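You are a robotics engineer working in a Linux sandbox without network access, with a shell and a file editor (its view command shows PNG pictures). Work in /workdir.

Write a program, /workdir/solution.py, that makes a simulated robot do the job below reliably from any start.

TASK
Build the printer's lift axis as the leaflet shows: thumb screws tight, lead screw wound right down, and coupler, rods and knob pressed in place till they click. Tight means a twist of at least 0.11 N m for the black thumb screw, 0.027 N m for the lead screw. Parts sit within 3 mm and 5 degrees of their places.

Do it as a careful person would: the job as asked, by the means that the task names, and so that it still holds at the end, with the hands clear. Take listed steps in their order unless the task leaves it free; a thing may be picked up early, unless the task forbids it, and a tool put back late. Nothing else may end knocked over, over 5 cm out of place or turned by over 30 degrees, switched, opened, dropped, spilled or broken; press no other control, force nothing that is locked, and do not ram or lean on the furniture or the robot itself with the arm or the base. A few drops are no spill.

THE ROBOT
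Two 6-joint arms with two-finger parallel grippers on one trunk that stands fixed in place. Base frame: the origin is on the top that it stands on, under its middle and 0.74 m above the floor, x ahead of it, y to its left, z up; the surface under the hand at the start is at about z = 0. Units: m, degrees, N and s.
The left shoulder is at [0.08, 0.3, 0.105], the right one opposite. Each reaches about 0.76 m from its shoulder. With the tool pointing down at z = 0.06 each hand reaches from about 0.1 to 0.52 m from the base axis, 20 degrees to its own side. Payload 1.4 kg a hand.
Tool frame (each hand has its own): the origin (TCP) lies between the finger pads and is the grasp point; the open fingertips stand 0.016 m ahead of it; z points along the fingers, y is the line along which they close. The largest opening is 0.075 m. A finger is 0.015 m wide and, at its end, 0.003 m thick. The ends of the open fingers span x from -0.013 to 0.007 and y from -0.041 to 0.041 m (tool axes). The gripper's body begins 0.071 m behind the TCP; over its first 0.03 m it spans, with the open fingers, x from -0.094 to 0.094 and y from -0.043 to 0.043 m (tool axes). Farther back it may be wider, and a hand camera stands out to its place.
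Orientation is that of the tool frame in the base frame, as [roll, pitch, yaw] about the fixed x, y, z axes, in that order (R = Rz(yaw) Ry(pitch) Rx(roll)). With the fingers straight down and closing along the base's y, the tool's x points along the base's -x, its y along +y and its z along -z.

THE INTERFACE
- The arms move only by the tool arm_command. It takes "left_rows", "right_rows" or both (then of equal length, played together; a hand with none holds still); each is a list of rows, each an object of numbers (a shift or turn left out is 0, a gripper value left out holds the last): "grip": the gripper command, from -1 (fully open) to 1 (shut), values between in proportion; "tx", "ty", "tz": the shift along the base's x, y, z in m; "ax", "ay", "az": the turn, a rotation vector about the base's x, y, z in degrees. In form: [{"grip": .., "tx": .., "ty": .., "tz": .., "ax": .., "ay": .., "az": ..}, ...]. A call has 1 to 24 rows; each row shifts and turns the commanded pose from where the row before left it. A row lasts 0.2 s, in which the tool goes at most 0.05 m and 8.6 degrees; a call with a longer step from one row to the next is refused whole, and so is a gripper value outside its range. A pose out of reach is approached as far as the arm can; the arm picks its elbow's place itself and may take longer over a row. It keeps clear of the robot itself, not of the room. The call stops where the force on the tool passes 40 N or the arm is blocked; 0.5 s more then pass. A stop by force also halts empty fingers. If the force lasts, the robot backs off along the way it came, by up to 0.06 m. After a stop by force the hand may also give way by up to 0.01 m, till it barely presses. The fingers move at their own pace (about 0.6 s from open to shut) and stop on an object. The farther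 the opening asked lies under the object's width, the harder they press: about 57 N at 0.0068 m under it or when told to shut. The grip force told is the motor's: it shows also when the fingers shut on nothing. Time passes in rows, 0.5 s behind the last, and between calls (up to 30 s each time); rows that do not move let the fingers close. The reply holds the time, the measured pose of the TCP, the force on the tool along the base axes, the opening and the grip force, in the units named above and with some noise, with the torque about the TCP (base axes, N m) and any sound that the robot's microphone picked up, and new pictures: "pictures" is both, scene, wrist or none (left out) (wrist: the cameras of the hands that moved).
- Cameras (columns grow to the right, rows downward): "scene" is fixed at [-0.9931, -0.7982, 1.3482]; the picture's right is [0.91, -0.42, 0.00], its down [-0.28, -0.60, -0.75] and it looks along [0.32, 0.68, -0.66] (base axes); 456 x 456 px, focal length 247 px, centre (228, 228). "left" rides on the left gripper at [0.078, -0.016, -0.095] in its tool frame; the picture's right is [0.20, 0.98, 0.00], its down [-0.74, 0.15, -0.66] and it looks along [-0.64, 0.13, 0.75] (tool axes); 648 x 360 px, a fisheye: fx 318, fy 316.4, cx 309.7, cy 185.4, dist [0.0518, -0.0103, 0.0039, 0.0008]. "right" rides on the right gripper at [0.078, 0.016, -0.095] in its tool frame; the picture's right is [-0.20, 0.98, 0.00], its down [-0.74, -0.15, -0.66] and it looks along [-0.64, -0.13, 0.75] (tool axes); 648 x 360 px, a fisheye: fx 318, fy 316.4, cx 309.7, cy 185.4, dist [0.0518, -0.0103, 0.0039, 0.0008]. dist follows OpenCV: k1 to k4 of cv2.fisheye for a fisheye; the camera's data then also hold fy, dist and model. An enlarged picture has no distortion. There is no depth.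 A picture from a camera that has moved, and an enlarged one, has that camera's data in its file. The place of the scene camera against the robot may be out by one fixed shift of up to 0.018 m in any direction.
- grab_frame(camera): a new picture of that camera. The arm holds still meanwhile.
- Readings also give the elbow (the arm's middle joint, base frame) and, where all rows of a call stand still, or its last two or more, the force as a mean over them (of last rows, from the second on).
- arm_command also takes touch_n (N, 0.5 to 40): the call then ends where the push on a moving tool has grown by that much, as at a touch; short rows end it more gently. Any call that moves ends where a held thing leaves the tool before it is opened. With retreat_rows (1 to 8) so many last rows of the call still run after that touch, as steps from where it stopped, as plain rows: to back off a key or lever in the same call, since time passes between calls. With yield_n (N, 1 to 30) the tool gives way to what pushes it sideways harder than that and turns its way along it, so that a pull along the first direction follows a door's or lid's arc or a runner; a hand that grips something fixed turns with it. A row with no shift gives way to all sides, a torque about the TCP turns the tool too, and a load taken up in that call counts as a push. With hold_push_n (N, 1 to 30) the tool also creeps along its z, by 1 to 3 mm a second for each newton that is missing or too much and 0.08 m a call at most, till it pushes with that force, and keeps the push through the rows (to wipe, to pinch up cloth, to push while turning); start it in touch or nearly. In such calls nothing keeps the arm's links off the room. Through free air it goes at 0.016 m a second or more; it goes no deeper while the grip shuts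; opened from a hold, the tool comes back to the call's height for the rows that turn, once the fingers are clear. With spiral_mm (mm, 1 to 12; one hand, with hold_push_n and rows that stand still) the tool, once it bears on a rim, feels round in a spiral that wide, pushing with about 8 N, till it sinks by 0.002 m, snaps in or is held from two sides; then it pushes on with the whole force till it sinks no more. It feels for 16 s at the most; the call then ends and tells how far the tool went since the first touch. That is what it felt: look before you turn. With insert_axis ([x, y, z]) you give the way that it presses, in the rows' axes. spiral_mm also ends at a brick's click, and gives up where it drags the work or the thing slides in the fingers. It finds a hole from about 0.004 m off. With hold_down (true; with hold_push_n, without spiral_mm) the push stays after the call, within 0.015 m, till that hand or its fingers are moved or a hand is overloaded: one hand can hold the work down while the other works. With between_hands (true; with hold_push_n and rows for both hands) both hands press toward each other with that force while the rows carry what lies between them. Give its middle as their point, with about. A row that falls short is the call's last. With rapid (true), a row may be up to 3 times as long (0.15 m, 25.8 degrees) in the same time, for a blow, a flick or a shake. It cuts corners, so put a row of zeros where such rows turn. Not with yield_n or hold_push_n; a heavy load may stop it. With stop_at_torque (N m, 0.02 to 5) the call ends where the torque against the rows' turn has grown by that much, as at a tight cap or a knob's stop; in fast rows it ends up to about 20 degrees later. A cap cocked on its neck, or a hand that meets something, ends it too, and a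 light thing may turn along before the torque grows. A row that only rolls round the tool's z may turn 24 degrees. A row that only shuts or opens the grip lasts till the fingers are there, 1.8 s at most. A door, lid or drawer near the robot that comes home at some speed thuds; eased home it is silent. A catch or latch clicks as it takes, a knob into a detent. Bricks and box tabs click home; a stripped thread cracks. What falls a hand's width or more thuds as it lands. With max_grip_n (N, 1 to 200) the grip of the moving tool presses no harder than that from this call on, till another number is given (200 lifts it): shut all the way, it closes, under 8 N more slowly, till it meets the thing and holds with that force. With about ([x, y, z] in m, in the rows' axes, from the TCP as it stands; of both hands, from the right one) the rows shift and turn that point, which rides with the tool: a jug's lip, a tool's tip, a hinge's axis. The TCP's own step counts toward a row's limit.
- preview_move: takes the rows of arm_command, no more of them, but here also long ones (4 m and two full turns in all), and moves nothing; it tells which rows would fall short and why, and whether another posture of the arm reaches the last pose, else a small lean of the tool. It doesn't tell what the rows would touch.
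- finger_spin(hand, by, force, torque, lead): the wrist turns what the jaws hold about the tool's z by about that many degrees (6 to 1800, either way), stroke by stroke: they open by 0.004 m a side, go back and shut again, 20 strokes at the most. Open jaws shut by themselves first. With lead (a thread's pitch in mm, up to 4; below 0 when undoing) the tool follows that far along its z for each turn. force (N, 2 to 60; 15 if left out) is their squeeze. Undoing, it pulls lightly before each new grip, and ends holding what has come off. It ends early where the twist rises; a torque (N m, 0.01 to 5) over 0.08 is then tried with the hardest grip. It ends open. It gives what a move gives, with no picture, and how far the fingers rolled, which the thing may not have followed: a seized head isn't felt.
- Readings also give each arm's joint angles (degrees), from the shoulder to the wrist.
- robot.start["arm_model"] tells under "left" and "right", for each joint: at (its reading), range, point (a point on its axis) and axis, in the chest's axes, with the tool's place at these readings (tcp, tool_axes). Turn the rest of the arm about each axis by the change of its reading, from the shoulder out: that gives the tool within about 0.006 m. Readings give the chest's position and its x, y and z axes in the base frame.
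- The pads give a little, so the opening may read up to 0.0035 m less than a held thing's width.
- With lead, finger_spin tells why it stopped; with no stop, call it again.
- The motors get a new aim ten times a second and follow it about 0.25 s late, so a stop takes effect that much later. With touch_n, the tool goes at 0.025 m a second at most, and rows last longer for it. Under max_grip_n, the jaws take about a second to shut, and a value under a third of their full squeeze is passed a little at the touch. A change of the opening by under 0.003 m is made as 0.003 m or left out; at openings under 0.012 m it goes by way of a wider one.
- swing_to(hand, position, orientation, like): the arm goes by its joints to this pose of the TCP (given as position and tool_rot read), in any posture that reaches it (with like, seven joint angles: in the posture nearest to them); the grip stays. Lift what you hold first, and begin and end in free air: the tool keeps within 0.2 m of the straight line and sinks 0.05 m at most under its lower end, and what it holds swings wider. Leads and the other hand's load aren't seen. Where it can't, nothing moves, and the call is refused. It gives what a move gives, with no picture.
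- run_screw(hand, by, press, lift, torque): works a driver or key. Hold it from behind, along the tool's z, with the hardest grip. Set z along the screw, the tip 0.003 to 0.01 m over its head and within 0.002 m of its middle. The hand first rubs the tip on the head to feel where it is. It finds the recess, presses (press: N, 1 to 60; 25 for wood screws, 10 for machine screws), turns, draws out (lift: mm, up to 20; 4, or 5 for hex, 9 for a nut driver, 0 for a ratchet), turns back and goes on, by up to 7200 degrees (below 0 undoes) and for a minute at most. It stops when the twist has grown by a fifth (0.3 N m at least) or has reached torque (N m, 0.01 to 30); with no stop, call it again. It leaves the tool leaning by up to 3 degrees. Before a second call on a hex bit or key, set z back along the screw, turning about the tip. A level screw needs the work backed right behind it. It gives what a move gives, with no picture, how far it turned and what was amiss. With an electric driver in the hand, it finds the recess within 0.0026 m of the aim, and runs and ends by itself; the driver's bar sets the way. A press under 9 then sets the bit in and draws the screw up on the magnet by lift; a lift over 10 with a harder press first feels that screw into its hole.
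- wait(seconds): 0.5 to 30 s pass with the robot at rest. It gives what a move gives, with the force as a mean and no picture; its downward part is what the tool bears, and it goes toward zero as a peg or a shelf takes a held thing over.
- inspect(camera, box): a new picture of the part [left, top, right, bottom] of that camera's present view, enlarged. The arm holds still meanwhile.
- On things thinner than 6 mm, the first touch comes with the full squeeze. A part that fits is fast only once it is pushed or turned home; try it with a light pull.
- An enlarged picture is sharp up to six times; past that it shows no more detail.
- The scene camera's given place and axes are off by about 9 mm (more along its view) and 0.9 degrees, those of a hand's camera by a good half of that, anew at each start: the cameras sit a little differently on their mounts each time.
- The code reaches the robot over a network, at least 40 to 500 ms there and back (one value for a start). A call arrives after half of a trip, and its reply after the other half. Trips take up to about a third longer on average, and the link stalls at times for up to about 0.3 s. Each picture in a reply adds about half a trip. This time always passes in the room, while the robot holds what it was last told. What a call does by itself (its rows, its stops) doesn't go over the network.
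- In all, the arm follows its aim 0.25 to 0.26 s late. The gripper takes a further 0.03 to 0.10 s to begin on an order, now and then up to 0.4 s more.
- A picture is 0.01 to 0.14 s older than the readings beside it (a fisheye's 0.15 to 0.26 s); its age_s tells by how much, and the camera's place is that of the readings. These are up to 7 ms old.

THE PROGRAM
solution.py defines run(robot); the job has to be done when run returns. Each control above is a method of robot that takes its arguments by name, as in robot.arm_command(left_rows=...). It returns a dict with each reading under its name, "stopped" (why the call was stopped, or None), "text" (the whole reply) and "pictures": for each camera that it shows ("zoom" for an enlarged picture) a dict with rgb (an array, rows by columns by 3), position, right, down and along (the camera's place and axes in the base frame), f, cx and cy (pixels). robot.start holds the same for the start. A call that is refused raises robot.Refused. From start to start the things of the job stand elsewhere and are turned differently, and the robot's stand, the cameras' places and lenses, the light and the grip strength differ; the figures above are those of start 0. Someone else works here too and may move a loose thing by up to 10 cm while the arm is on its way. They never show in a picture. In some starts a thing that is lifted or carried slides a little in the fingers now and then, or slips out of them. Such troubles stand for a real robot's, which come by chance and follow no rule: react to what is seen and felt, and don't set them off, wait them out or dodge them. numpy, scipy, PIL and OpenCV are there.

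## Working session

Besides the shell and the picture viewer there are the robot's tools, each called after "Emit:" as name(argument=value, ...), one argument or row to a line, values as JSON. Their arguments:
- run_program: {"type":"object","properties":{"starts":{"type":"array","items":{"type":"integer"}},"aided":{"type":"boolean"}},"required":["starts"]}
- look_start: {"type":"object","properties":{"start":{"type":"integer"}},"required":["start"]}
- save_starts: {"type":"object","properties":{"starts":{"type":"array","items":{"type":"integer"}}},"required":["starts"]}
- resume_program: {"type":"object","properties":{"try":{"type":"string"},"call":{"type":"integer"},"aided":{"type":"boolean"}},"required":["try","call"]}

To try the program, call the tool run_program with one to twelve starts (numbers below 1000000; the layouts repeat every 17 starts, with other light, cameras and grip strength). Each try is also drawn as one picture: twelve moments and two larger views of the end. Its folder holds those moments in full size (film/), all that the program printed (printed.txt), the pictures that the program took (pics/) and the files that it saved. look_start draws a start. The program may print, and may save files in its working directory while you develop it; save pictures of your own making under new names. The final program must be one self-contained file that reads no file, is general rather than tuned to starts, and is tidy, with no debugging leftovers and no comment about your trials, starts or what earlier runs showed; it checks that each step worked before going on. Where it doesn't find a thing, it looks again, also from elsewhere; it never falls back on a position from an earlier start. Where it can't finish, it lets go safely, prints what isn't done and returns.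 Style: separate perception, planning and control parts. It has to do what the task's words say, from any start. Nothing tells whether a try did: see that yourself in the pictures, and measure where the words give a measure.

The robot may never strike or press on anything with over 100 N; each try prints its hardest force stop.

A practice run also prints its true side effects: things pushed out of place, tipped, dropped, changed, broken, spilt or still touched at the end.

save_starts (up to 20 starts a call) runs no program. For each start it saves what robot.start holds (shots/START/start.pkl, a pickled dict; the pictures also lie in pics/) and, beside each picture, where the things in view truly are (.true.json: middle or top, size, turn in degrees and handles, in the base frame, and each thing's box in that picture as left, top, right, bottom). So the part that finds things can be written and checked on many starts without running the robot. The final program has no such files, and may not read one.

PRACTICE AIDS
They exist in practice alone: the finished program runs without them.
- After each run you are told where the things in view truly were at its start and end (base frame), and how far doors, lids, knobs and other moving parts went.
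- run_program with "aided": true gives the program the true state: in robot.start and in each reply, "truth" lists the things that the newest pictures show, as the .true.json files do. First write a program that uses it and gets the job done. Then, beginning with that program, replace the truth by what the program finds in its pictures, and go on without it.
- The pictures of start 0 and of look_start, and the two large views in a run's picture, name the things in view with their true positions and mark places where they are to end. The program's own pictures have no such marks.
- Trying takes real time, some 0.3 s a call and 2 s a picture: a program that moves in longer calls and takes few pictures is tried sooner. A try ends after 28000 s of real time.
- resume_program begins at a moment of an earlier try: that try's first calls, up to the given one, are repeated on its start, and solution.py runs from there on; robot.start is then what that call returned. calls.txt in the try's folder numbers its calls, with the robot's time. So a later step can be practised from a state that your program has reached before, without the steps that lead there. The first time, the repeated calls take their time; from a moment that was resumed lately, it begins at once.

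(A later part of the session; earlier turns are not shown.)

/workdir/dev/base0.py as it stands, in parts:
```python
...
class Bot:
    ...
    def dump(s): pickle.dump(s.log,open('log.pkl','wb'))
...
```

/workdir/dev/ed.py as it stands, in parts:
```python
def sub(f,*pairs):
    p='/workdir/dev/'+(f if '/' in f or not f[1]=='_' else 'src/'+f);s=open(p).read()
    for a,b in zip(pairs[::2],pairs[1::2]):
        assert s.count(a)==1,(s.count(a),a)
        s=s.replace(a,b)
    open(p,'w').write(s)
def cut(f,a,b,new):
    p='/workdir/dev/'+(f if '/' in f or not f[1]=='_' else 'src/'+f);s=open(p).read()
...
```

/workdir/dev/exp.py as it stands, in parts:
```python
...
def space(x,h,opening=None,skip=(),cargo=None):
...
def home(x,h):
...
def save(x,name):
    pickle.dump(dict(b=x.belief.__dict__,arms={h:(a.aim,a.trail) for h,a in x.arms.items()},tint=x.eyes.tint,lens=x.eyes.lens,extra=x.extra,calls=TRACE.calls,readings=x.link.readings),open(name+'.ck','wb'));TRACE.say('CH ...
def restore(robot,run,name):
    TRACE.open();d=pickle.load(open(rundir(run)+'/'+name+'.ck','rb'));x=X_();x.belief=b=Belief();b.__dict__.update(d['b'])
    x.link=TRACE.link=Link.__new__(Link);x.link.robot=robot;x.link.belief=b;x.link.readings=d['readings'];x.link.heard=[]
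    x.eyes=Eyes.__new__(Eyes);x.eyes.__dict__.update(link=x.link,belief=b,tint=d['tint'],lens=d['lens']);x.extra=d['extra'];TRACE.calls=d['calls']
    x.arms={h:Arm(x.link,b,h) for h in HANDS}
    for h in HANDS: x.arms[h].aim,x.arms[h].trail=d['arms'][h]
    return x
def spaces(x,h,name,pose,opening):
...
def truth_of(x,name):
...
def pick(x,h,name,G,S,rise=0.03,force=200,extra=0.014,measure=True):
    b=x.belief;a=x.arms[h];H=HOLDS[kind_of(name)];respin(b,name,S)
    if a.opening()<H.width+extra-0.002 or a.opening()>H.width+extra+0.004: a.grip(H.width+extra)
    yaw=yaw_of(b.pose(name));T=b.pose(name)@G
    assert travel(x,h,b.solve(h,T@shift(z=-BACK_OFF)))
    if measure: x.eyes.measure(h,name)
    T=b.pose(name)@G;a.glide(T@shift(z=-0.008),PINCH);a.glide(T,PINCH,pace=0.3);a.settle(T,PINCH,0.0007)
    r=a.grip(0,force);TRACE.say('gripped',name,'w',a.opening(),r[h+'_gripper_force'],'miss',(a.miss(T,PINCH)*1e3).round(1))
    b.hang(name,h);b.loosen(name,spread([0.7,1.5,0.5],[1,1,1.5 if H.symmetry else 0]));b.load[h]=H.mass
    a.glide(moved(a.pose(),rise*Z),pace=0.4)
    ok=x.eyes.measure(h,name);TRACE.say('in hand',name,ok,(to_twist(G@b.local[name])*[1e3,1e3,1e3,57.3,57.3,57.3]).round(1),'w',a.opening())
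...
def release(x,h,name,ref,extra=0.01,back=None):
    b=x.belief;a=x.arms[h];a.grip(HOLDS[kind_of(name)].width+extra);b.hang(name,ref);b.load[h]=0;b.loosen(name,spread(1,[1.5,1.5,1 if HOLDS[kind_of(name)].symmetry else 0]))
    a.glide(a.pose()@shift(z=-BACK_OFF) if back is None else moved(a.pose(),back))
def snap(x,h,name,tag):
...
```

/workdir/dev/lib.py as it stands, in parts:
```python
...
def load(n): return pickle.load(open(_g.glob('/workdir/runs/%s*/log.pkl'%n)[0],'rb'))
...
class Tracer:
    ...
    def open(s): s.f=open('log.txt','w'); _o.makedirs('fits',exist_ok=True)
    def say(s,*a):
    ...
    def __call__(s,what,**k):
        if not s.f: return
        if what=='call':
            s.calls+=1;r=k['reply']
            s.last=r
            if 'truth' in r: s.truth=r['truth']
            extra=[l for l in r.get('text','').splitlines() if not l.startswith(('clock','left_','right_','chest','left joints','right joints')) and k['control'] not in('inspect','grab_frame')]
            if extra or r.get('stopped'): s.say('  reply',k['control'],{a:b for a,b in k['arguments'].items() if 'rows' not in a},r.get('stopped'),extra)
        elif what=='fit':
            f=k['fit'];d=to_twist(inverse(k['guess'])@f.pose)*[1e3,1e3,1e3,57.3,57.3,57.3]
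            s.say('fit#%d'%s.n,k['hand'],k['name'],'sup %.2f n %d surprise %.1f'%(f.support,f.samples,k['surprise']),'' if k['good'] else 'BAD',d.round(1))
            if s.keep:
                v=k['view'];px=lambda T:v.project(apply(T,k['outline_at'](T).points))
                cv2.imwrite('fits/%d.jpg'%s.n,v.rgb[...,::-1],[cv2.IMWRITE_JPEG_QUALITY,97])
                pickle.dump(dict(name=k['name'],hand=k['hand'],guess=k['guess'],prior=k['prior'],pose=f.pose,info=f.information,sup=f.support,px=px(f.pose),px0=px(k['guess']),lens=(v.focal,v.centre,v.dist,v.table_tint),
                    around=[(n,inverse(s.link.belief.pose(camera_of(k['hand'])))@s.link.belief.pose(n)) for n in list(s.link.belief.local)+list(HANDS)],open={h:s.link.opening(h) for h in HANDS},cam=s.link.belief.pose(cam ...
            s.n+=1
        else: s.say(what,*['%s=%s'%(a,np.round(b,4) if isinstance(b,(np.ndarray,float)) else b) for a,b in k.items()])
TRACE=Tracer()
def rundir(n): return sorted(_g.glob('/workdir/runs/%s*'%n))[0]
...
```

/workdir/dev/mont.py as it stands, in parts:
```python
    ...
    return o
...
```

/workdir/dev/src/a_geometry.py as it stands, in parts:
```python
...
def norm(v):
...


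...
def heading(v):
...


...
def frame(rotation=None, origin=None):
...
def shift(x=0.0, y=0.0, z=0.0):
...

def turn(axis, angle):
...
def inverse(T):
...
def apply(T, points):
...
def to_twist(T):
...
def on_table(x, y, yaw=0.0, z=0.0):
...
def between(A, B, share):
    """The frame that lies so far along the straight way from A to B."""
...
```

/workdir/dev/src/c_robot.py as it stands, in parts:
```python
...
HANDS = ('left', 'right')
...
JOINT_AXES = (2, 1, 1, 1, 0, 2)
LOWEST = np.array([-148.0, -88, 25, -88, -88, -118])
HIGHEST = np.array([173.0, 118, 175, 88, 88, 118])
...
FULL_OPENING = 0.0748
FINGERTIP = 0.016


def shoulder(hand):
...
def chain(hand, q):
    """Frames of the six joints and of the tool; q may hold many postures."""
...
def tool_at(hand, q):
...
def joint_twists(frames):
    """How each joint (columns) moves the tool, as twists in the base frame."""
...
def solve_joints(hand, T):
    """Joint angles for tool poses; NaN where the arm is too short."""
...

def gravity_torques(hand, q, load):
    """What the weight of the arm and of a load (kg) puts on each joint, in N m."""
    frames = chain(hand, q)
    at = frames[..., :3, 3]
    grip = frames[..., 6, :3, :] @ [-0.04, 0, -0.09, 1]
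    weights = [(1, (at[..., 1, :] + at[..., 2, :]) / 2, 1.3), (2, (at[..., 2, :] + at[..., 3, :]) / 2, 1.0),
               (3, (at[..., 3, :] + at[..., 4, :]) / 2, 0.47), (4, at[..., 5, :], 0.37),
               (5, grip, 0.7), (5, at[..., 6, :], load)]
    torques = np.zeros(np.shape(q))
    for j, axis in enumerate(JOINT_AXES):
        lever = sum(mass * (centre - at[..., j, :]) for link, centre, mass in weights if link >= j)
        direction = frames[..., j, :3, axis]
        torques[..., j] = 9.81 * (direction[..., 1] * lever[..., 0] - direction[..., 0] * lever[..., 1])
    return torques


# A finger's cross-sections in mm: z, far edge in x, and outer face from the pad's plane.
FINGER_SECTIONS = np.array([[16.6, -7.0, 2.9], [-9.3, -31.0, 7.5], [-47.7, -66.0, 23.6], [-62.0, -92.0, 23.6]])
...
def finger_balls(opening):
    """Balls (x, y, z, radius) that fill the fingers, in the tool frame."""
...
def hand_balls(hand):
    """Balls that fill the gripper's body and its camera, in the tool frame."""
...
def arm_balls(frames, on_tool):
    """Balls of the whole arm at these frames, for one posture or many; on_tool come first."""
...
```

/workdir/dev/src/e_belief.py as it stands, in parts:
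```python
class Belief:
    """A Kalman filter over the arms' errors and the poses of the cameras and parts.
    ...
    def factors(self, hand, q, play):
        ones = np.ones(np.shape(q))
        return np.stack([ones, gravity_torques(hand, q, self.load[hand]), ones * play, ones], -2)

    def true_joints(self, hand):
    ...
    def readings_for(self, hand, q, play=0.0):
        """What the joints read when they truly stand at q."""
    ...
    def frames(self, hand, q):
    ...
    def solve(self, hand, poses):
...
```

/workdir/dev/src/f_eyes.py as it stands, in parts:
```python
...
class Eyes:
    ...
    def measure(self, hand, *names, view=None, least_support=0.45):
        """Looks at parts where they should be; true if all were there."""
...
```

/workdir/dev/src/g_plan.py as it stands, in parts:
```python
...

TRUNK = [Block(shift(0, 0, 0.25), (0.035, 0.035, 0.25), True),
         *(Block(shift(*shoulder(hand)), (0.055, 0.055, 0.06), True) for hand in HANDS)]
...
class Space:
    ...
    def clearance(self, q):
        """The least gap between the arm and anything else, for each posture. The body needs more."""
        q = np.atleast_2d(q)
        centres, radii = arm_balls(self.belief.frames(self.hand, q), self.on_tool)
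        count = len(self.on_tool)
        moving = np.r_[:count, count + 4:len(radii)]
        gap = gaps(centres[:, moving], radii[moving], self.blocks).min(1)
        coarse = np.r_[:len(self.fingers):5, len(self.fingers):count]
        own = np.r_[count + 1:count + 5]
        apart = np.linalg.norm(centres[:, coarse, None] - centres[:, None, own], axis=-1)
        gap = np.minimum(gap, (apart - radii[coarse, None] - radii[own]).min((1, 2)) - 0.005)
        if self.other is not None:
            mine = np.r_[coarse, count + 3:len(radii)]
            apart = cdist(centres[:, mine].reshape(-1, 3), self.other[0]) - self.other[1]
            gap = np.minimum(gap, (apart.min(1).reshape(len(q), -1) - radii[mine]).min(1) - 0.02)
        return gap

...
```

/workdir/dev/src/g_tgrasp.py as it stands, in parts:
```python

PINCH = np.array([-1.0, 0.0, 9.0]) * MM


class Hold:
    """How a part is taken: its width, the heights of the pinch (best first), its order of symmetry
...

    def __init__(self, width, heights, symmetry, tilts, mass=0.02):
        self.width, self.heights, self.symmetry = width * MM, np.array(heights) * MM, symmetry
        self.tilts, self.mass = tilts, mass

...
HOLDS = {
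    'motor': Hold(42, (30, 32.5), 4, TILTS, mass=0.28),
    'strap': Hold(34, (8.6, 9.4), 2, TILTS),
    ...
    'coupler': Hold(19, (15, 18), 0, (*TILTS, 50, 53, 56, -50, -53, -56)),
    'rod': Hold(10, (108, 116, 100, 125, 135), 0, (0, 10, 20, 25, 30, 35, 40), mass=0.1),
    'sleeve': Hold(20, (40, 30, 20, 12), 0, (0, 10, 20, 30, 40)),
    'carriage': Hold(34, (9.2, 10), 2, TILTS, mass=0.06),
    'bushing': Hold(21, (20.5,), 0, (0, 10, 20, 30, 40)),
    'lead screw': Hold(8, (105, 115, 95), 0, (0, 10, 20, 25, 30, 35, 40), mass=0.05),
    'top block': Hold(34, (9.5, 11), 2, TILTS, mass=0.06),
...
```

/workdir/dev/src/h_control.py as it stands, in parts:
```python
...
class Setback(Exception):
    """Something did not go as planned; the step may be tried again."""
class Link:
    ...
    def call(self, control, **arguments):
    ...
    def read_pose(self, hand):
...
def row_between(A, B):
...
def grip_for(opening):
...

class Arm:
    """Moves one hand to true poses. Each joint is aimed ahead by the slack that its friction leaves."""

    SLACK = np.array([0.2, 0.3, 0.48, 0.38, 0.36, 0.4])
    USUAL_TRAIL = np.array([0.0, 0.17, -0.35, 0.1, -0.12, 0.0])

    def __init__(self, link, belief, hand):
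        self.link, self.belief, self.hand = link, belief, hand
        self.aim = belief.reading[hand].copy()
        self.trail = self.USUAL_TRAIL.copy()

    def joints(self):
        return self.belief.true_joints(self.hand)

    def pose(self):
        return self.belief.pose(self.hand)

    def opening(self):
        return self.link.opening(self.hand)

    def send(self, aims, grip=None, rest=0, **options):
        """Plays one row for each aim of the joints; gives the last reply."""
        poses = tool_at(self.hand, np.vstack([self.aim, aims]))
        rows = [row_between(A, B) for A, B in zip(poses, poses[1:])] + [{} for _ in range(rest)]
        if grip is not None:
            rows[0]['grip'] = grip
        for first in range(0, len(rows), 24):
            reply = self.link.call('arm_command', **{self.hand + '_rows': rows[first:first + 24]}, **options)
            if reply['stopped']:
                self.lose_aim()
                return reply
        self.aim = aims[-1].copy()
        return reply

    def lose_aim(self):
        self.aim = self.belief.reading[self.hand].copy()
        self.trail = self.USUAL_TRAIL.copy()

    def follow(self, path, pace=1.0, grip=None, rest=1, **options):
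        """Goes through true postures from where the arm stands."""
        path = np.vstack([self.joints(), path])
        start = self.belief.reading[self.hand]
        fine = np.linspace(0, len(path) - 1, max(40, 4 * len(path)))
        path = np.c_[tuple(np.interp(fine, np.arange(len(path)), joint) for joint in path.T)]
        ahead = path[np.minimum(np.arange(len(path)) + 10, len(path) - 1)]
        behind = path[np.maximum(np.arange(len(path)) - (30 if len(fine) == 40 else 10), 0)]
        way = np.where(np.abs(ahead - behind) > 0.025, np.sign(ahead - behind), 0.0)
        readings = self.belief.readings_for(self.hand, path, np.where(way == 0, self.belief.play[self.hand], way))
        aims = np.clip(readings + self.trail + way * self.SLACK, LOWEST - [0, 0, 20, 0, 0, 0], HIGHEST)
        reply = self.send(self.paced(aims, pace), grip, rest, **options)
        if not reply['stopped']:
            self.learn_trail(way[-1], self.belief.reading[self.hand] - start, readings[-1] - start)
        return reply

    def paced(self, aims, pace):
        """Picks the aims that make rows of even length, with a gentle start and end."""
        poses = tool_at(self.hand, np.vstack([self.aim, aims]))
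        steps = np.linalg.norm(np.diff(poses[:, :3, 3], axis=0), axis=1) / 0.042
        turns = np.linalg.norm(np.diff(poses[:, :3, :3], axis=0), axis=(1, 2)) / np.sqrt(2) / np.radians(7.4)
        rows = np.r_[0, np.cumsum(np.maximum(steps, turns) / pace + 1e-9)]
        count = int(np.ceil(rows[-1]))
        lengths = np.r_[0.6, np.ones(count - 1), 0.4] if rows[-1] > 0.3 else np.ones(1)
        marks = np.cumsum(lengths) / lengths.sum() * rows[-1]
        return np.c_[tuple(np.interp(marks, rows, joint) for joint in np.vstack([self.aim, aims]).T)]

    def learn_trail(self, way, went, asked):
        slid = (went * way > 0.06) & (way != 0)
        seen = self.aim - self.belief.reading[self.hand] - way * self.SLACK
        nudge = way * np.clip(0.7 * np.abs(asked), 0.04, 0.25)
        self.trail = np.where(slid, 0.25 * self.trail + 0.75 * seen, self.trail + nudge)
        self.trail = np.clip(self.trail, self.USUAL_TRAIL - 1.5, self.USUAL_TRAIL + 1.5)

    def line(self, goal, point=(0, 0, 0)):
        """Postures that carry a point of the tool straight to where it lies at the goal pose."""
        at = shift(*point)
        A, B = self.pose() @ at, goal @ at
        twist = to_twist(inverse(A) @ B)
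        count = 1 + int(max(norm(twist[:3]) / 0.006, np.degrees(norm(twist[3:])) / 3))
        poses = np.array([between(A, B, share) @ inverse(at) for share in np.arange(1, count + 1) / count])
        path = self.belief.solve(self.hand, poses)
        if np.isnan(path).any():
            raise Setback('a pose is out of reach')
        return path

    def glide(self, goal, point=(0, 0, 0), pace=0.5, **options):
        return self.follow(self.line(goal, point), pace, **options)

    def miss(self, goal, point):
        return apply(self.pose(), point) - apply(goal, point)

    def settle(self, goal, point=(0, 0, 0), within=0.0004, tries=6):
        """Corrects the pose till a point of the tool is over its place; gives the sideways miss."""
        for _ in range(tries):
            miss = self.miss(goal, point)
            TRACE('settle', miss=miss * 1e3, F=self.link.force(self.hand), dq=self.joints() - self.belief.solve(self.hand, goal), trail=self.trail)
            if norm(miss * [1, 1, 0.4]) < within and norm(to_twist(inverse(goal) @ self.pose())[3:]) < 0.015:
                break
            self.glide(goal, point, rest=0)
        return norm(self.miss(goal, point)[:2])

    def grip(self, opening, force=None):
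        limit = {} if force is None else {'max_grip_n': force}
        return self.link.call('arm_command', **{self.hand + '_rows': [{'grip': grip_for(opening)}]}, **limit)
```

Emit:
resume_program(
  try="011_start3",
  call=86,
)

```text
start 3: the program crashed; ended at 127 s after 0 calls; force stops 0; side effects: none; picture: runs/013_start3/film.png
truly, at the start (base frame, m): axis foot middle [0.283, -0.061, 0.023], turned -80.0 degrees; lift motor middle [0.391, 0.055, 0.03], turned -92.0 degrees; motor strap middle [0.255, 0.181, 0.004], turned -116.0 degrees; stop sleeve middle [0.231, -0.181, 0.03], turned -173.0 degrees; stop sleeve middle [0.191, 0.071, 0.03], turned -48.0 degrees; brass bushing middle [0.386, -0.072, 0.012], turned 156.0 degrees; lift carriage middle [0.284, -0.264, 0.01], turned -143.0 degrees; top block middle [0.067, -0.129, 0.009], turned -137.0 degrees; black thumb screw middle [0.412, -0.262, 0.026], turned 90.0 degrees; guide rod middle [0.412, -0.136, 0.09], turned 90.0 degrees; black thumb screw middle [0.406, -0.354, 0.009], turned -76.0 degrees; guide rod middle [0.412, -0.178, 0.09], turned 90.0 degrees; shaft coupler middle [0.268, 0.073, 0.01], turned 39.0 degrees; lead screw middle [0.412, -0.22, 0.073], turned 90.0 degrees; jog knob middle [0.318, 0.083, 0.009], turned 126.0 degrees; filament drive wheel middle [0.38, 0.372, 0.009], turned 90.0 degrees
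truly, at the end (base frame, m): axis foot middle [0.283, -0.061, 0.023], turned -80.0 degrees; lift motor middle [0.283, -0.06, 0.038], turned -170.0 degrees; motor strap middle [0.255, 0.181, 0.004], turned -116.0 degrees; stop sleeve middle [0.231, -0.181, 0.03], turned -173.0 degrees; brass bushing middle [0.17, -0.144, 0.012], turned 88.0 degrees; stop sleeve middle [0.191, 0.071, 0.03], turned -48.0 degrees; brass bushing middle [0.386, -0.072, 0.012], turned 156.0 degrees; lift carriage middle [0.284, -0.264, 0.01], turned -143.0 degrees; top block middle [0.067, -0.129, 0.009], turned -137.0 degrees; black thumb screw middle [0.412, -0.262, 0.026], turned 90.0 degrees; black thumb screw middle [0.406, -0.354, 0.009], turned -76.0 degrees; guide rod middle [0.412, -0.178, 0.09], turned 90.0 degrees; shaft coupler middle [0.268, 0.073, 0.01], turned 39.0 degrees; lead screw middle [0.412, -0.22, 0.073], turned 90.0 degrees; jog knob middle [0.318, 0.083, 0.009], turned 126.0 degrees; ring gear middle [0.264, 0.476, 0.015], turned -82.0 degrees
Traceback (most recent call last):
  File "solution.py", line 4, in run
    x=restore(robot,'011_start3','motor');b=x.belief;TRACE.truth=robot.start['truth'];rng=np.random.default_rng(0);L=[]
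                                                                 ~~~~~~~~~~~^^^^^^^^^
KeyError: 'truth'
```

Emit:
resume_program(
  try="011_start3",
  call=86,
  aided=true,
)

```text
start 3: the program ran to its end; ended at 253 s after 75 calls; force stops 0; side effects: none; picture: runs/014_start3/film.png
truly, at the start (base frame, m): axis foot middle [0.283, -0.061, 0.023], turned -80.0 degrees; lift motor middle [0.391, 0.055, 0.03], turned -92.0 degrees; motor strap middle [0.255, 0.181, 0.004], turned -116.0 degrees; stop sleeve middle [0.231, -0.181, 0.03], turned -173.0 degrees; stop sleeve middle [0.191, 0.071, 0.03], turned -48.0 degrees; brass bushing middle [0.386, -0.072, 0.012], turned 156.0 degrees; lift carriage middle [0.284, -0.264, 0.01], turned -143.0 degrees; top block middle [0.067, -0.129, 0.009], turned -137.0 degrees; black thumb screw middle [0.412, -0.262, 0.026], turned 90.0 degrees; guide rod middle [0.412, -0.136, 0.09], turned 90.0 degrees; black thumb screw middle [0.406, -0.354, 0.009], turned -76.0 degrees; guide rod middle [0.412, -0.178, 0.09], turned 90.0 degrees; shaft coupler middle [0.268, 0.073, 0.01], turned 39.0 degrees; lead screw middle [0.412, -0.22, 0.073], turned 90.0 degrees; jog knob middle [0.318, 0.083, 0.009], turned 126.0 degrees; filament drive wheel middle [0.38, 0.372, 0.009], turned 90.0 degrees
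truly, at the end (base frame, m): axis foot middle [0.283, -0.061, 0.023], turned -80.0 degrees; lift motor middle [0.283, -0.06, 0.038], turned -170.0 degrees; motor strap middle [0.255, 0.181, 0.004], turned -116.0 degrees; stop sleeve middle [0.231, -0.181, 0.03], turned -173.0 degrees; brass bushing middle [0.17, -0.144, 0.012], turned 88.0 degrees; stop sleeve middle [0.191, 0.071, 0.03], turned -48.0 degrees; brass bushing middle [0.386, -0.072, 0.012], turned 156.0 degrees; lift carriage middle [0.284, -0.264, 0.01], turned -143.0 degrees; top block middle [0.067, -0.129, 0.009], turned -137.0 degrees; black thumb screw middle [0.412, -0.262, 0.026], turned 90.0 degrees; guide rod middle [0.412, -0.136, 0.09], turned 90.0 degrees; guide rod middle [0.412, -0.178, 0.09], turned 90.0 degrees; shaft coupler middle [0.268, 0.073, 0.01], turned 39.0 degrees; lead screw middle [0.412, -0.22, 0.073], turned 90.0 degrees; jog knob middle [0.318, 0.083, 0.009], turned 126.0 degrees; output carrier middle [0.247, 0.385, 0.018], turned -105.0 degrees
```

```bash
cd /workdir/dev; head -c 1500 ../runs/014*/log.txt; cat > /tmp/t.py <<'E'
import sys; sys.path.insert(0,'/workdir/dev')
from lib import *
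L=load('014')
for h in HANDS:
    E=[];T=[];A=[];Fs=[]
    for l in L:
        if l['h']!=h: continue
        fr=chain(h,l['q']);J=joint_twists(fr);P=fr[6,:3,3];F=np.array(l['F'])
        T.append(J.T@np.r_[F,np.cross(P,F)+l['M']]);E.append(np.radians(l['aim']-l['q']));Fs.append(np.r_[F,l['asked']])
    E=np.array(E);T=np.array(T)
    for j in range(6):
        k=np.polyfit(E[:,j],T[:,j],1);print(h,j,k.round(2),'res %.3f'%np.std(T[:,j]-np.polyval(k,E[:,j])),'sdT %.3f'%T[:,j].std(),'sdE %.2f'%np.degrees(E[:,j].std()))
    print(np.array(Fs)[:8].round(1))
E
python3 /tmp/t.py
```

```text
[90 132]   reply arm_command {} None ["left hand out of reach, approached as far as the arm can: row 6 (row 6: the arm would meet the robot's body; short by 0.018 m and 3.0 degrees)"]
[91 134]   reply arm_command {} None ["left hand out of reach, approached as far as the arm can: row 4 (row 4: the arm would meet the robot's body; short by 0.016 m and 1.0 degrees)"]
[94 145] clock: 145.4
left_position: [0.226, 0.3346, 0.1309]
left_tool_rot: [-175.1, 6.0, -160.3]
left_wrist_force: [-0.5, -0.4, -1.1]
left_mean force: [-0.32, -0.16, -1.04]
left_moment: [0.02, -0.01, 0.02]
left_gripper_width: 0.0
left_gripper_force: 40.7
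left_joint angles: [-17.0, -18.8, 0.0, 118.3, 74.2, 85.4, 2.7]
left_elbow: [-0.002, 0.2809, 0.3552]
right_position: [0.1948, -0.4323, 0.2253]
right_tool_rot: [-177.8, 23.5, 145.9]
right_wrist_force: [0.9, -0.9, 0.5]
right_mean force: [0.61, -0.08, 0.64]
right_moment: [0.0, -0.04, -0.02]
right_gripper_width: 0.0516
right_gripper_force: 0.0
right_joint angles: [-43.9, -24.7, 0.0, 100.5, 80.6, 88.2, -9.0]
right_elbow: [-0.005, -0.2368, 0.3448]
left joints allow a turn about the tool's z of: [130.0, -120.0]
chest position: [-0.0001, -0.0001, 0.1052]
chest axes: [[1.0, 0.0, 0.0], [0.0, 1.0, 0.0], [0.0, 0.0, 1.0]] ['stopped', 'text', 'clock', 'left_position', 'left_tool_rot', 'left_wrist_force', 'left_mean force', 'left_moment', 'left_gripper_width', 'left_gripper_force', 'left_joint angles', 'left_elbow', 'right_position', 'right_tool_rot', 'right_wrist_force', 'right_left 0 [15.31  1.85] res 0.085 sdT 0.089 sdE 0.10
left 1 [-10.39  -0.2 ] res 0.077 sdT 0.100 sdE 0.35
left 2 [-21.78   6.15] res 0.169 sdT 0.234 sdE 0.42
left 3 [-0.29 -0.04] res 0.136 sdT 0.136 sdE 0.39
left 4 [-5.31 -0.01] res 0.084 sdT 0.096 sdE 0.51
left 5 [-0.27  0.01] res 0.031 sdT 0.031 sdE 0.23
[[ -0.5  -0.4  -1.1   0.8  -1.4  -6.7]
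 [ -0.1   0.    1.    1.9   2.5 -15.7]
 [ -0.2  -0.9   0.4   0.3   2.6 -19.1]
 [  0.8   0.2   0.1   2.1  -2.8 -17.7]
 [ -0.6   0.3  -0.1   2.2   0.2 -10.8]
 [  1.2   0.5   0.3  -2.8  -2.3 -16.7]
 [ -0.6  -0.3   0.1   0.7  -0.7 -22. ]
 [ -0.1  -0.1  -0.5   1.1   0.9 -17. ]]
right 0 [-29.39  -0.21] res 0.188 sdT 0.197 sdE 0.12
right 1 [-79.76   0.34] res 0.208 sdT 0.630 sdE 0.43
right 2 [-83.46  -0.15] res 0.256 sdT 1.351 sdE 0.91
right 3 [-10.99  -0.16] res 0.210 sdT 0.301 sdE 1.12
right 4 [-11.52  -0.06] res 0.139 sdT 0.366 sdE 1.69
right 5 [-9.24 -0.04] res 0.040 sdT 0.075 sdE 0.39
[[  0.2  -3.   17.2  -0.9  -0.4 -21.5]
 [  1.1  -1.2  18.   -1.4  -1.5 -20.2]
 [  0.3  -0.1  14.3  -2.3  -1.3 -15.4]
 [ -1.6  -0.5   8.9   1.9   0.4 -10.6]
 [ -2.1  -4.5  18.5   1.9   0.8 -21.3]
 [ -0.1  -2.3  17.4   0.3   0.6 -19.6]
 [ -0.6  -3.1   7.3  -0.6   2.5  -6.7]
 [  0.2  -2.4   5.6  -0.5   2.   -6.2]]
```

```bash
cat > /workdir/solution.py <<'E'
import sys; sys.path.insert(0,'/workdir/dev')
from exp import *
def run(robot):
    x=restore(robot,'011_start3','motor');b=x.belief;rng=np.random.default_rng(0);L=[]
    home(x,'right');h='right';a=x.arms[h];A=tool_at(h,a.aim)
    while len(L)<500:
        if len(L)%3: 
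            r=rng.uniform(0.09,0.22);az=rng.uniform(-60,100);p=shoulder(h)+apply(turn(Z,az),[r,0,0])
        else:
            p=np.r_[rng.uniform(-0.02,0.2),rng.uniform(-0.17,0.08),0];az=heading(p-shoulder(h))
        p[2]=rng.choice([0.02,0.06,rng.uniform(0.02,0.25)])
        T=on_table(p[0],p[1],az,p[2])@turn(Y,-rng.uniform(-35,35))@turn(X,rng.normal(0,10))@turn(Z,rng.uniform(-110,110))@DOWN
        q=solve_joints(h,T)
        if not np.minimum(q-LOWEST,HIGHEST-q).min()>2: continue
        try: r=robot.preview_move(right_rows=[row_between(A,T)])
        except robot.Refused as e: L.append(dict(q=q,text='REF '+str(e)));continue
        L.append(dict(q=q,text=r['text']))
    pickle.dump(L,open('log.pkl','wb'))
    P=a.link.read_pose(h);T=tool_at(h,a.aim)
    for k in range(2):
        r=x.link.call('swing_to',hand=h,position=T[:3,3].tolist(),orientation=Rotation.from_matrix(T[:3,:3]).as_euler('xyz',degrees=True).tolist())
        TRACE.say(a.aim-b.reading[h])
        r=x.link.call('arm_command',right_rows=[dict(tz=-0.02)]*2+[dict(tz=0.02)]*2);TRACE.say(a.aim-b.reading[h])
        r=x.link.call('arm_command',right_rows=[dict(tx=0.02)]*2);TRACE.say(a.aim-b.reading[h])
E
```

```text
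(no output)
```

Emit:
resume_program(
  try="011_start3",
  call=86,
)

```text
start 3: the program ran to its end; ended at 183 s after 508 calls; force stops 0; side effects: none; picture: runs/015_start3/film.png
truly, at the start (base frame, m): axis foot middle [0.283, -0.061, 0.023], turned -80.0 degrees; lift motor middle [0.391, 0.055, 0.03], turned -92.0 degrees; motor strap middle [0.255, 0.181, 0.004], turned -116.0 degrees; stop sleeve middle [0.231, -0.181, 0.03], turned -173.0 degrees; stop sleeve middle [0.191, 0.071, 0.03], turned -48.0 degrees; brass bushing middle [0.386, -0.072, 0.012], turned 156.0 degrees; lift carriage middle [0.284, -0.264, 0.01], turned -143.0 degrees; top block middle [0.067, -0.129, 0.009], turned -137.0 degrees; black thumb screw middle [0.412, -0.262, 0.026], turned 90.0 degrees; guide rod middle [0.412, -0.136, 0.09], turned 90.0 degrees; black thumb screw middle [0.406, -0.354, 0.009], turned -76.0 degrees; guide rod middle [0.412, -0.178, 0.09], turned 90.0 degrees; shaft coupler middle [0.268, 0.073, 0.01], turned 39.0 degrees; lead screw middle [0.412, -0.22, 0.073], turned 90.0 degrees; jog knob middle [0.318, 0.083, 0.009], turned 126.0 degrees; filament drive wheel middle [0.38, 0.372, 0.009], turned 90.0 degrees
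truly, at the end (base frame, m): axis foot middle [0.283, -0.061, 0.023], turned -80.0 degrees; lift motor middle [0.283, -0.06, 0.038], turned -170.0 degrees; motor strap middle [0.255, 0.181, 0.004], turned -116.0 degrees; stop sleeve middle [0.231, -0.181, 0.03], turned -173.0 degrees; stop sleeve middle [0.191, 0.071, 0.03], turned -48.0 degrees; brass bushing middle [0.386, -0.072, 0.012], turned 156.0 degrees; lift carriage middle [0.284, -0.264, 0.01], turned -143.0 degrees; top block middle [0.067, -0.129, 0.009], turned -137.0 degrees; black thumb screw middle [0.412, -0.262, 0.026], turned 90.0 degrees; guide rod middle [0.412, -0.136, 0.09], turned 90.0 degrees; black thumb screw middle [0.406, -0.354, 0.009], turned -76.0 degrees; guide rod middle [0.412, -0.178, 0.09], turned 90.0 degrees; shaft coupler middle [0.268, 0.073, 0.01], turned 39.0 degrees; lead screw middle [0.412, -0.22, 0.073], turned 90.0 degrees; jog knob middle [0.318, 0.083, 0.009], turned 126.0 degrees; ring gear middle [0.264, 0.476, 0.015], turned -82.0 degrees
```

```bash
cd /workdir/dev; cat ../runs/015*/log.txt | cut -c1-300; cat > /tmp/t.py <<'E'
import sys; sys.path.insert(0,'/workdir/dev')
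from lib import *
import re,collections
L=load('015')
print(collections.Counter(re.sub(r'[-\d.]+','#',l['text'])[:230] for l in L).most_common(8))
E
python3 /tmp/t.py
```

```text
[89 177] [-0.1428 -0.2232  0.158   0.1737 -0.2946 -0.2368]
[90 178] [ 0.0139  0.232  -0.7627  0.4215 -0.1646 -0.0791]
[91 180] [-7.7574 -5.5305  2.5356  2.3347 -2.5853 -7.1323]
[92 180] [-0.1876 -0.4637  0.7495  0.21   -0.1324 -0.0287]
[93 182] [ 0.0083  0.0612 -0.6252  0.4516 -0.1278  0.0078]
[94 183] [-8.0516 -5.7234  2.8265  2.1371 -2.8001 -7.4032]
[('every row is in reach', 232), ("right hand would fall short: row # (row #: the arm would meet the robot's body; short by # m and # degrees; no clear posture reaches the last pose from here; it does with the tool turned by [#, #, #] degrees about the base axes)", 75), ('right hand would fall short: row # (row #: joint # at its end (# is at the shoulder); short by # m and # degrees; another posture of the arm reaches the last pose)', 68), ('right hand would fall short: row # (row #: joint # at its end (# is at the shoulder); short by # m and # degrees; no clear posture reaches the last pose from here)', 33), ('right hand would fall short: row # (row #: joint # at its end (# is at the shoulder); short by # m and # degrees; no clear posture reaches the last pose from here; it does with the tool turned by [#, #, #] degrees about the base a', 31), ("right hand would fall short: row # (row #: the arm would meet the robot's body; short by # m and # degrees; no clear posture reaches the last pose from here)", 31), ("right hand would fall short: row # (row #: the arm would meet the robot's body; short by # m and # degrees; another posture of the arm reaches the last pose)", 29), ('right hand would fall short: row # (row #: joint #, # at its end (# is at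 the shoulder); short by # m and # degrees; another posture of the arm reaches the last pose)', 1)]
```

```bash
cd /workdir/dev; cat > /tmp/t.py <<'E'
import sys; sys.path.insert(0,'/workdir/dev')
from lib import *
import re,collections
L=load('015');h='right'
d=pickle.load(open(rundir('011')+'/motor.ck','rb'));b=Belief();b.__dict__.update(d['b'])
A=tool_at(h,b.readings_for(h,b.solve(h,shift(0.2,-0.42,0.22)@turn(Z,-35)@turn(Y,-20)@DOWN)))
def feats(q):
    fr=chain(h,q);on=np.vstack([finger_balls(0.0516),hand_balls(h)]);c,r=arm_balls(fr,on);n=len(on);nf=len(finger_balls(0.05))
    out={}
    groups=dict(fing=np.r_[:nf],rail=np.r_[nf:nf+16],body=np.r_[nf+16:nf+19],cam=np.r_[nf+19:n],wrist=np.r_[n+10:n+12],fore=np.r_[n+6:n+10])
    for g,i in groups.items():
        for nm,j in dict(base=[n],sh=[n+1],upper=np.r_[n+2:n+5]).items():
            if g=='fore' and nm=='upper': continue
            out[g+'-'+nm]=(cdist(c[i],c[j])-r[i,None]-r[j]).min()
        out[g+'-trunk']=(np.hypot(c[i,0],c[i,1])-r[i]).min()-0.035
    return out
rows=[];ok=[]
for l in L:
    T=tool_at(h,l['q']);m=re.search(r"body; short by ([\d.]+) m",l['text'])
    if m:
        s=1-float(m[1])/norm(T[:3,3]-A[:3,3]);P=between(A,T,s);f=feats(solve_joints(h,P));k=min(f,key=f.get);rows.append((k,f[k],P[:3,3],s,solve_joints(h,P),float(m[1])))
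    elif 'every' in l['text']:
        f=feats(l['q']);k=min(f,key=f.get);ok.append((f[k],k,T[:3,3],l['q']))
for k in set(r[0] for r in rows): print(k,np.sort([int(r[1]*1e3) for r in rows if r[0]==k]))
for k in set(r[1] for r in ok): print('ok',k,np.sort([int(r[0]*1e3) for r in ok if r[1]==k])[:15])
for r in sorted(rows,key=lambda r:-r[1])[:12]: print(r[0],round(r[1],3),r[2].round(3),round(r[3],2),r[4].round(0),r[5])
E
python3 /tmp/t.py
```

```text
fore-trunk [9]
rail-trunk [-16  -8   2]
cam-sh [-13 -12 -12 -11 -10  -9  -8  -7  -4  -3  -1   1   3]
fing-trunk [-9  0 12]
cam-upper [-15 -15 -14 -14 -14 -14 -14 -13 -13 -13 -13 -13 -13 -13 -13 -12 -12 -12 -11 -11 -11 -11 -11 -11 -11 -11 -11  -9  -9  -9  -9  -9  -8  -8  -8  -8  -8  -8  -8  -8  -8  -7  -7  -7  -7  -7  -7  -6  -6
  -5  -4  -2  -1  -1  -1   0   0   1   4]
wrist-trunk [-25 -16]
fing-sh [-8 -6 -6 -5 -5 -5 -4 -4 -4 -4 -4 -4 -4 -4 -4 -4 -3 -3 -3 -3 -3 -3 -3 -3 -3 -3 -3 -3 -2 -2 -2 -2 -2 -2 -2 -2 -2 -2 -2 -2 -1 -1 -1 -1  0  0  0  0 26]
rail-sh [0 0 0]
cam-trunk [-18 -10]
ok fore-trunk [11 85 87]
ok fing-trunk [ 21  35  36  38  56  70  78  82  90 106]
ok cam-sh [-8 -3 -2  3  5  6  6  8  8  9 10 10 10 12 15]
ok rail-trunk [-24  42  44  47  51  57  77]
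ok body-trunk [45]
ok cam-upper [-5  2  6  7 14 15 24 30 33 34 35 37 39 39 39]
ok wrist-trunk [-37]
ok fing-sh [-1 -1  0  0  1  4  4  7  8  8 14 14 16 16 17]
ok body-sh [ 2  4 23 53]
ok rail-sh [ 3  3  6  7  7  7 10 21 26 30 36 37 40 42 51]
ok cam-trunk [-22  -1   1   4   7   9  19  22  30  32  32  33  36  39  44]
fing-sh 0.026 [ 0.132 -0.392  0.052] 0.84 [-60. -13. 135.  69.   2.  30.] 0.035
fing-trunk 0.012 [ 0.063 -0.058  0.046] 0.93 [ 79.  -1. 124.  54.  -2.  56.] 0.032
fore-trunk 0.01 [ 0.115 -0.087  0.029] 0.96 [ 86.  19. 112.  67.  13.  -4.] 0.015
cam-upper 0.005 [ 0.146 -0.387  0.077] 0.72 [-25. -40. 142.  66.   7. -30.] 0.063
cam-sh 0.004 [ 0.173 -0.321  0.127] 0.6 [-21. -56. 135.  73. -17. -39.] 0.102
rail-trunk 0.003 [ 0.077 -0.056  0.03 ] 0.95 [ 86.   4. 122.  52.   9.  36.] 0.023
cam-upper 0.002 [ 0.172 -0.336  0.087] 0.67 [  3. -40. 139.  69.   8. -28.] 0.082
cam-sh 0.001 [ 0.151 -0.426  0.108] 0.71 [-41. -41. 136.  62.   6. -22.] 0.052
cam-upper 0.0 [ 0.212 -0.304  0.137] 0.54 [ 17. -48. 134.  64.  13. -13.] 0.135
rail-sh 0.0 [ 0.18  -0.369  0.093] 0.8 [  1. -58. 147.  62.  16. -39.] 0.037
rail-sh 0.0 [ 0.198 -0.279  0.085] 0.85 [ 19. -59. 148.  60.  -2. -45.] 0.037
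cam-upper 0.0 [ 0.157 -0.296  0.146] 0.48 [ 40. -61. 133.  79.  17. -15.] 0.176
```

```bash
cd /workdir/dev; python3 - <<'E'
from ed import *
sub('g_plan.py',".min((1, 2)) - 0.005)",".min((1, 2)) - 0.01)","(0.035, 0.035, 0.25)","(0.042, 0.042, 0.25)")
sub('g_tgrasp.py',"PINCH = np.array([-1.0, 0.0, 9.0]) * MM\n\n\n","")
sub('c_robot.py',"FINGERTIP = 0.016\n","PINCH = np.array([-1.0, 0.0, 9.0]) * MM\nSTIFFNESS = np.radians([80.0, 80, 80, 10, 10, 10])\n")
cut('c_robot.py','def gravity_torques','# A finger',
'''def weight_torques(frames, weights):
    """What weights (last joint that carries it, place, N) put on each joint, in N m."""
    torques = np.zeros(frames.shape[:-3] + (6,))
    for j, axis in enumerate(JOINT_AXES):
        lever = sum(np.asarray(weight)[..., None] * (place - frames[..., j, :3, 3])
                    for joint, place, weight in weights if joint >= j)
        direction = frames[..., j, :3, axis]
        torques[..., j] = direction[..., 1] * lever[..., 0] - direction[..., 0] * lever[..., 1]
    return torques


def load_torques(frames, load):
    return weight_torques(frames, [(5, frames[..., 6, :3, :] @ np.r_[PINCH, 1], load)])


def gravity_torques(frames, load):
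    at = frames[..., :3, 3]
    links = [(j, (at[..., j, :] + at[..., j + 1, :]) / 2, weight) for j, weight in ((1, 12.8), (2, 9.8), (3, 4.6))]
    return weight_torques(frames, links + [(4, at[..., 5, :], 3.6), (5, frames[..., 6, :3, :] @ [-0.04, 0, -0.09, 1], 6.9)]
                          ) + load_torques(frames, load)


def yielding(hand, q, load):
    """How far the soft joints give way to a downward force between the fingers, in degrees."""
    return load_torques(chain(hand, q), load) / STIFFNESS


''')
sub('e_belief.py',"gravity_torques(hand, q, self.load[hand])","gravity_torques(chain(hand, q), self.load[hand])")
sub('g_tgrasp.py',"mass=0.02","weight=0.2","self.tilts, self.mass = tilts, mass","self.tilts, self.weight = tilts, weight","mass=0.28","weight=2.7","mass=0.1)","weight=1.0)","TILTS, mass=0.06),\n    'bushing'","TILTS, weight=0.5),\n    'bushing'","mass=0.05","weight=0.5","mass=0.06","weight=0.5")
cut('h_control.py','class Arm:',None,'''class Arm:
    """Moves one hand to true poses.

    The joints are springs with friction, so each is aimed ahead by its slack and by what the load
    and the wanted push bend it."""

    USUAL_SLACK = np.array([0.2, 0.3, 0.45, 0.38, 0.36, 0.4])
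    USUAL_TRAIL = np.array([0.0, 0.17, -0.3, 0.12, -0.1, 0.0])

    def __init__(self, link, belief, hand):
        self.link, self.belief, self.hand = link, belief, hand
        self.aim = belief.reading[hand].copy()
        self.trail, self.slack = self.USUAL_TRAIL.copy(), self.USUAL_SLACK.copy()
        self.weight = self.push = 0.0

    def joints(self):
        return self.belief.true_joints(self.hand)

    def pose(self):
        return self.belief.pose(self.hand)

    def opening(self):
        return self.link.opening(self.hand)

    def carry(self, weight):
        self.weight = self.belief.load[self.hand] = weight

    def send(self, aims, grip=None, rest=0, **options):
        """Plays one row for each aim of the joints; gives the last reply."""
        poses = tool_at(self.hand, np.vstack([self.aim, aims]))
        rows = [row_between(A, B) for A, B in zip(poses, poses[1:])] + [{} for _ in range(rest)]
        if grip is not None:
            rows[0]['grip'] = grip
        for first in range(0, len(rows), 24):
            reply = self.link.call('arm_command', **{self.hand + '_rows': rows[first:first + 24]}, **options)
            if reply['stopped'] or 'out of reach' in reply['text']:
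                self.lose_aim()
                return reply
        self.aim = aims[-1].copy()
        return reply

    def lose_aim(self):
        self.aim = self.belief.reading[self.hand].copy()

    def follow(self, path, pace=1.0, grip=None, rest=1, push=None, twist=0.0, **options):
        """Goes through true postures from where the arm stands.

        A push (N, downward) is given where the hand touches something, a twist (N m) turns it about the vertical."""
        path = np.vstack([self.joints(), path])
        start = self.belief.reading[self.hand]
        fine = np.linspace(0, len(path) - 1, max(40, 4 * len(path)))
        path = np.c_[tuple(np.interp(fine, np.arange(len(path)), joint) for joint in path.T)]
        ahead = path[np.minimum(np.arange(len(path)) + 10, len(path) - 1)]
        behind = path[np.maximum(np.arange(len(path)) - (30 if len(fine) == 40 else 10), 0)]
        way = np.where(np.abs(ahead - behind) > 0.025, np.sign(ahead - behind), 0.0)
        pushes = np.interp(np.arange(len(path)), [0, 39], [self.push, push or 0.0])
        self.push = push or 0.0
        self.belief.load[self.hand] = self.weight - self.push
        readings = self.belief.readings_for(self.hand, path, np.where(way == 0, self.belief.play[self.hand], way))
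        bend = yielding(self.hand, path, self.weight - pushes)
        bend -= twist * joint_twists(chain(self.hand, path[-1]))[5] / STIFFNESS
        aims = np.clip(readings + self.trail + way * self.slack - bend, LOWEST - [0, 0, 20, 0, 0, 0], HIGHEST)
        reply = self.send(self.paced(aims, pace), grip, rest, **options)
        if push is None and not reply['stopped']:
            self.learn_friction(way[-1], self.belief.reading[self.hand] - start, readings[-1] - start)
        return reply

    def paced(self, aims, pace):
        """Picks the aims that make rows of even length, with a gentle start and end."""
        poses = tool_at(self.hand, np.vstack([self.aim, aims]))
        steps = np.linalg.norm(np.diff(poses[:, :3, 3], axis=0), axis=1) / 0.042
        turns = np.linalg.norm(np.diff(poses[:, :3, :3], axis=0), axis=(1, 2)) / np.sqrt(2) / np.radians(7.4)
        rows = np.r_[0, np.cumsum(np.maximum(steps, turns) / pace + 1e-9)]
        count = int(np.ceil(rows[-1]))
        lengths = np.r_[0.6, np.ones(count - 1), 0.4] if rows[-1] > 0.6 else np.ones(1)
        marks = np.cumsum(lengths) / lengths.sum() * rows[-1]
        return np.c_[tuple(np.interp(marks, rows, joint) for joint in np.vstack([self.aim, aims]).T)]

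    def learn_friction(self, way, went, asked):
        short = np.clip(asked - went, -0.7, 0.7)
        stuck = np.abs(went) < 0.05
        short = np.where(stuck, way * np.minimum(np.abs(asked), 0.15), short)
        self.trail = np.clip(self.trail + 0.3 * short, self.USUAL_TRAIL - 1.2, self.USUAL_TRAIL + 1.2)
        self.slack = np.clip(self.slack + 0.05 * way * short, 0.3 * self.USUAL_SLACK, 2 * self.USUAL_SLACK)

    def line(self, goal, point=(0, 0, 0)):
        """Postures that carry a point of the tool straight to where it lies at the goal pose."""
        at = shift(*point)
        A, B = self.pose() @ at, goal @ at
        twist = to_twist(inverse(A) @ B)
        count = 1 + int(max(norm(twist[:3]) / 0.006, np.degrees(norm(twist[3:])) / 3))
        return self.postures([between(A, B, share) @ inverse(at) for share in np.arange(1, count + 1) / count])

    def postures(self, poses):
        path = self.belief.solve(self.hand, np.array(poses))
        if np.isnan(path).any():
            raise Setback('a pose is out of reach')
        return path

    def glide(self, goal, point=(0, 0, 0), pace=0.5, **options):
        return self.follow(self.line(goal, point), pace, **options)

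    def miss(self, goal, point):
        return apply(self.pose(), point) - apply(goal, point)

    def settle(self, goal, point=(0, 0, 0), within=0.0005, tries=6):
        """Corrects the pose till a point of the tool is over its place; gives the sideways miss."""
        for _ in range(tries):
            miss = self.miss(goal, point)
            TRACE('settle', miss=(miss * 1e3).round(1), dq=(self.joints() - self.belief.solve(self.hand, goal)).round(2))
            if norm(miss * [1, 1, 0.4]) < within and norm(to_twist(inverse(goal) @ self.pose())[3:]) < 0.015:
                break
            self.glide(goal, point, rest=0)
        return norm(self.miss(goal, point)[:2])

    def grip(self, opening, force=None):
        limit = {} if force is None else {'max_grip_n': force}
        return self.link.call('arm_command', **{self.hand + '_rows': [{'grip': grip_for(opening)}]}, **limit)
''')
sub('exp.py',"b.load[h]=H.mass","a.carry(H.weight)","b.load[h]=0;","a.carry(0);",
"arms={h:(a.aim,a.trail) for h,a in x.arms.items()}","arms={h:(a.aim,a.trail,a.slack,a.weight,a.push) for h,a in x.arms.items()},G=getattr(x,'G',None)",
"    for h in HANDS: x.arms[h].aim,x.arms[h].trail=d['arms'][h]\n","""    for h in HANDS:
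        for k,v in zip(('aim','trail','slack','weight','push'),d['arms'][h]): setattr(x.arms[h],k,v)
    x.G=d.get('G');TRACE.truth=robot.start.get('truth',[])
""")
sub('lib.py',"'chest','left joints'","'chest','left joints'") 
E
cat > /workdir/solution.py <<'E'
import sys; sys.path.insert(0,'/workdir/dev')
from exp import *
def run(robot):
    x=restore(robot,'012_start3','screw 1');b=x.belief;h='right';a=x.arms[h];name='screw 1';a.carry(0.1);a.trail=a.USUAL_TRAIL.copy()
    P=b.pose(name);A=frame(None,P[:3,3]);T0=a.pose();G=inverse(A)@T0
    at=lambda phi,z:A@shift(z=z)@turn(Z,phi)@G
    phis=np.arange(-180,181,5.);sp=space(x,h,0.026,skip=(name,));q,g=sp.postures(np.array([at(p,0) for p in phis]),3)
    TRACE.say('range',phis[g>0][[0,-1]],(g*1e3).round(0)[g>0].tolist());lo,hi=phis[g>0][[0,-1]];lo=max(lo,hi-180)
    def log(tag):
        t=truth_of(x,name);e=a.aim-b.reading[h];TRACE.say(tag,t[:3] if t else None,'z %.1f'%((inverse(A)@a.pose()@inverse(G))[2,3]*1e3),'xy',((inverse(A)@a.pose()@inverse(G))[:2,3]*1e3).round(1),'Fz',x.link.readings.get(h+'_mean force'),'M',x.link.readings[h+'_moment'],'e6 %.2f'%e[5],'w',a.opening())
    phi=0;z=0
    for k in range(7):
        a.glide(at(phi,z),push=0);a.grip(0.026);a.follow(a.postures([at(p,z) for p in np.linspace(phi,hi,30)]));a.settle(at(hi,z),PINCH,0.0007,3);phi=hi
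        x.eyes.measure(h,name);log('open');a.grip(0,15);log('shut')
        while phi>lo+1:
            n=max(lo,phi-45);z=(inverse(A)@a.pose()@inverse(G))[2,3]
            a.follow(a.postures([at(p,z) for p in np.linspace(phi,n,8)]),push=2.0,rest=2,pictures='none');phi=n;log('turn %.0f'%phi)
        z=(inverse(A)@a.pose()@inverse(G))[2,3]
        snap(x,h,name,'s%d'%k);TRACE.say(truth_of(x,'foot'))
    save(x,'tight')
E
```

```text
(no output)
```

Emit:
resume_program(
  try="012_start3",
  call=144,
  aided=true,
)

```text
start 3: the program ran to its end; ended at 441 s after 102 calls; force stops 0; side effects: la strap is still touched; picture: runs/016_start3/film.png
truly, at the start (base frame, m): axis foot middle [0.283, -0.061, 0.023], turned -80.0 degrees; lift motor middle [0.391, 0.055, 0.03], turned -92.0 degrees; motor strap middle [0.255, 0.181, 0.004], turned -116.0 degrees; stop sleeve middle [0.231, -0.181, 0.03], turned -173.0 degrees; stop sleeve middle [0.191, 0.071, 0.03], turned -48.0 degrees; brass bushing middle [0.386, -0.072, 0.012], turned 156.0 degrees; lift carriage middle [0.284, -0.264, 0.01], turned -143.0 degrees; top block middle [0.067, -0.129, 0.009], turned -137.0 degrees; black thumb screw middle [0.412, -0.262, 0.026], turned 90.0 degrees; guide rod middle [0.412, -0.136, 0.09], turned 90.0 degrees; black thumb screw middle [0.406, -0.354, 0.009], turned -76.0 degrees; guide rod middle [0.412, -0.178, 0.09], turned 90.0 degrees; shaft coupler middle [0.268, 0.073, 0.01], turned 39.0 degrees; lead screw middle [0.412, -0.22, 0.073], turned 90.0 degrees; jog knob middle [0.318, 0.083, 0.009], turned 126.0 degrees; filament drive wheel middle [0.38, 0.372, 0.009], turned 90.0 degrees
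truly, at the end (base frame, m): axis foot middle [0.358, -0.063, 0.023], turned -101.0 degrees; lift motor middle [0.358, -0.062, 0.039], turned 169.0 degrees; motor strap middle [0.358, -0.061, 0.051], turned 74.0 degrees; stop sleeve middle [0.231, -0.181, 0.03], turned -173.0 degrees; brass bushing middle [0.17, -0.144, 0.012], turned 88.0 degrees; stop sleeve middle [0.191, 0.071, 0.03], turned -48.0 degrees; brass bushing middle [0.407, -0.075, 0.012], turned 157.0 degrees; lift carriage middle [0.284, -0.264, 0.01], turned -143.0 degrees; top block middle [0.067, -0.129, 0.009], turned -137.0 degrees; black thumb screw middle [0.388, -0.069, 0.057], turned 146.0 degrees; guide rod middle [0.412, -0.136, 0.09], turned 78.0 degrees; shaft coupler middle [0.268, 0.073, 0.01], turned 39.0 degrees; jog knob middle [0.318, 0.083, 0.009], turned 126.0 degrees; ring gear middle [0.264, 0.476, 0.015], turned -82.0 degrees; output carrier middle [0.247, 0.385, 0.018], turned -105.0 degrees; output bearing middle [0.317, 0.372, 0.004], turned 90.0 degrees
```

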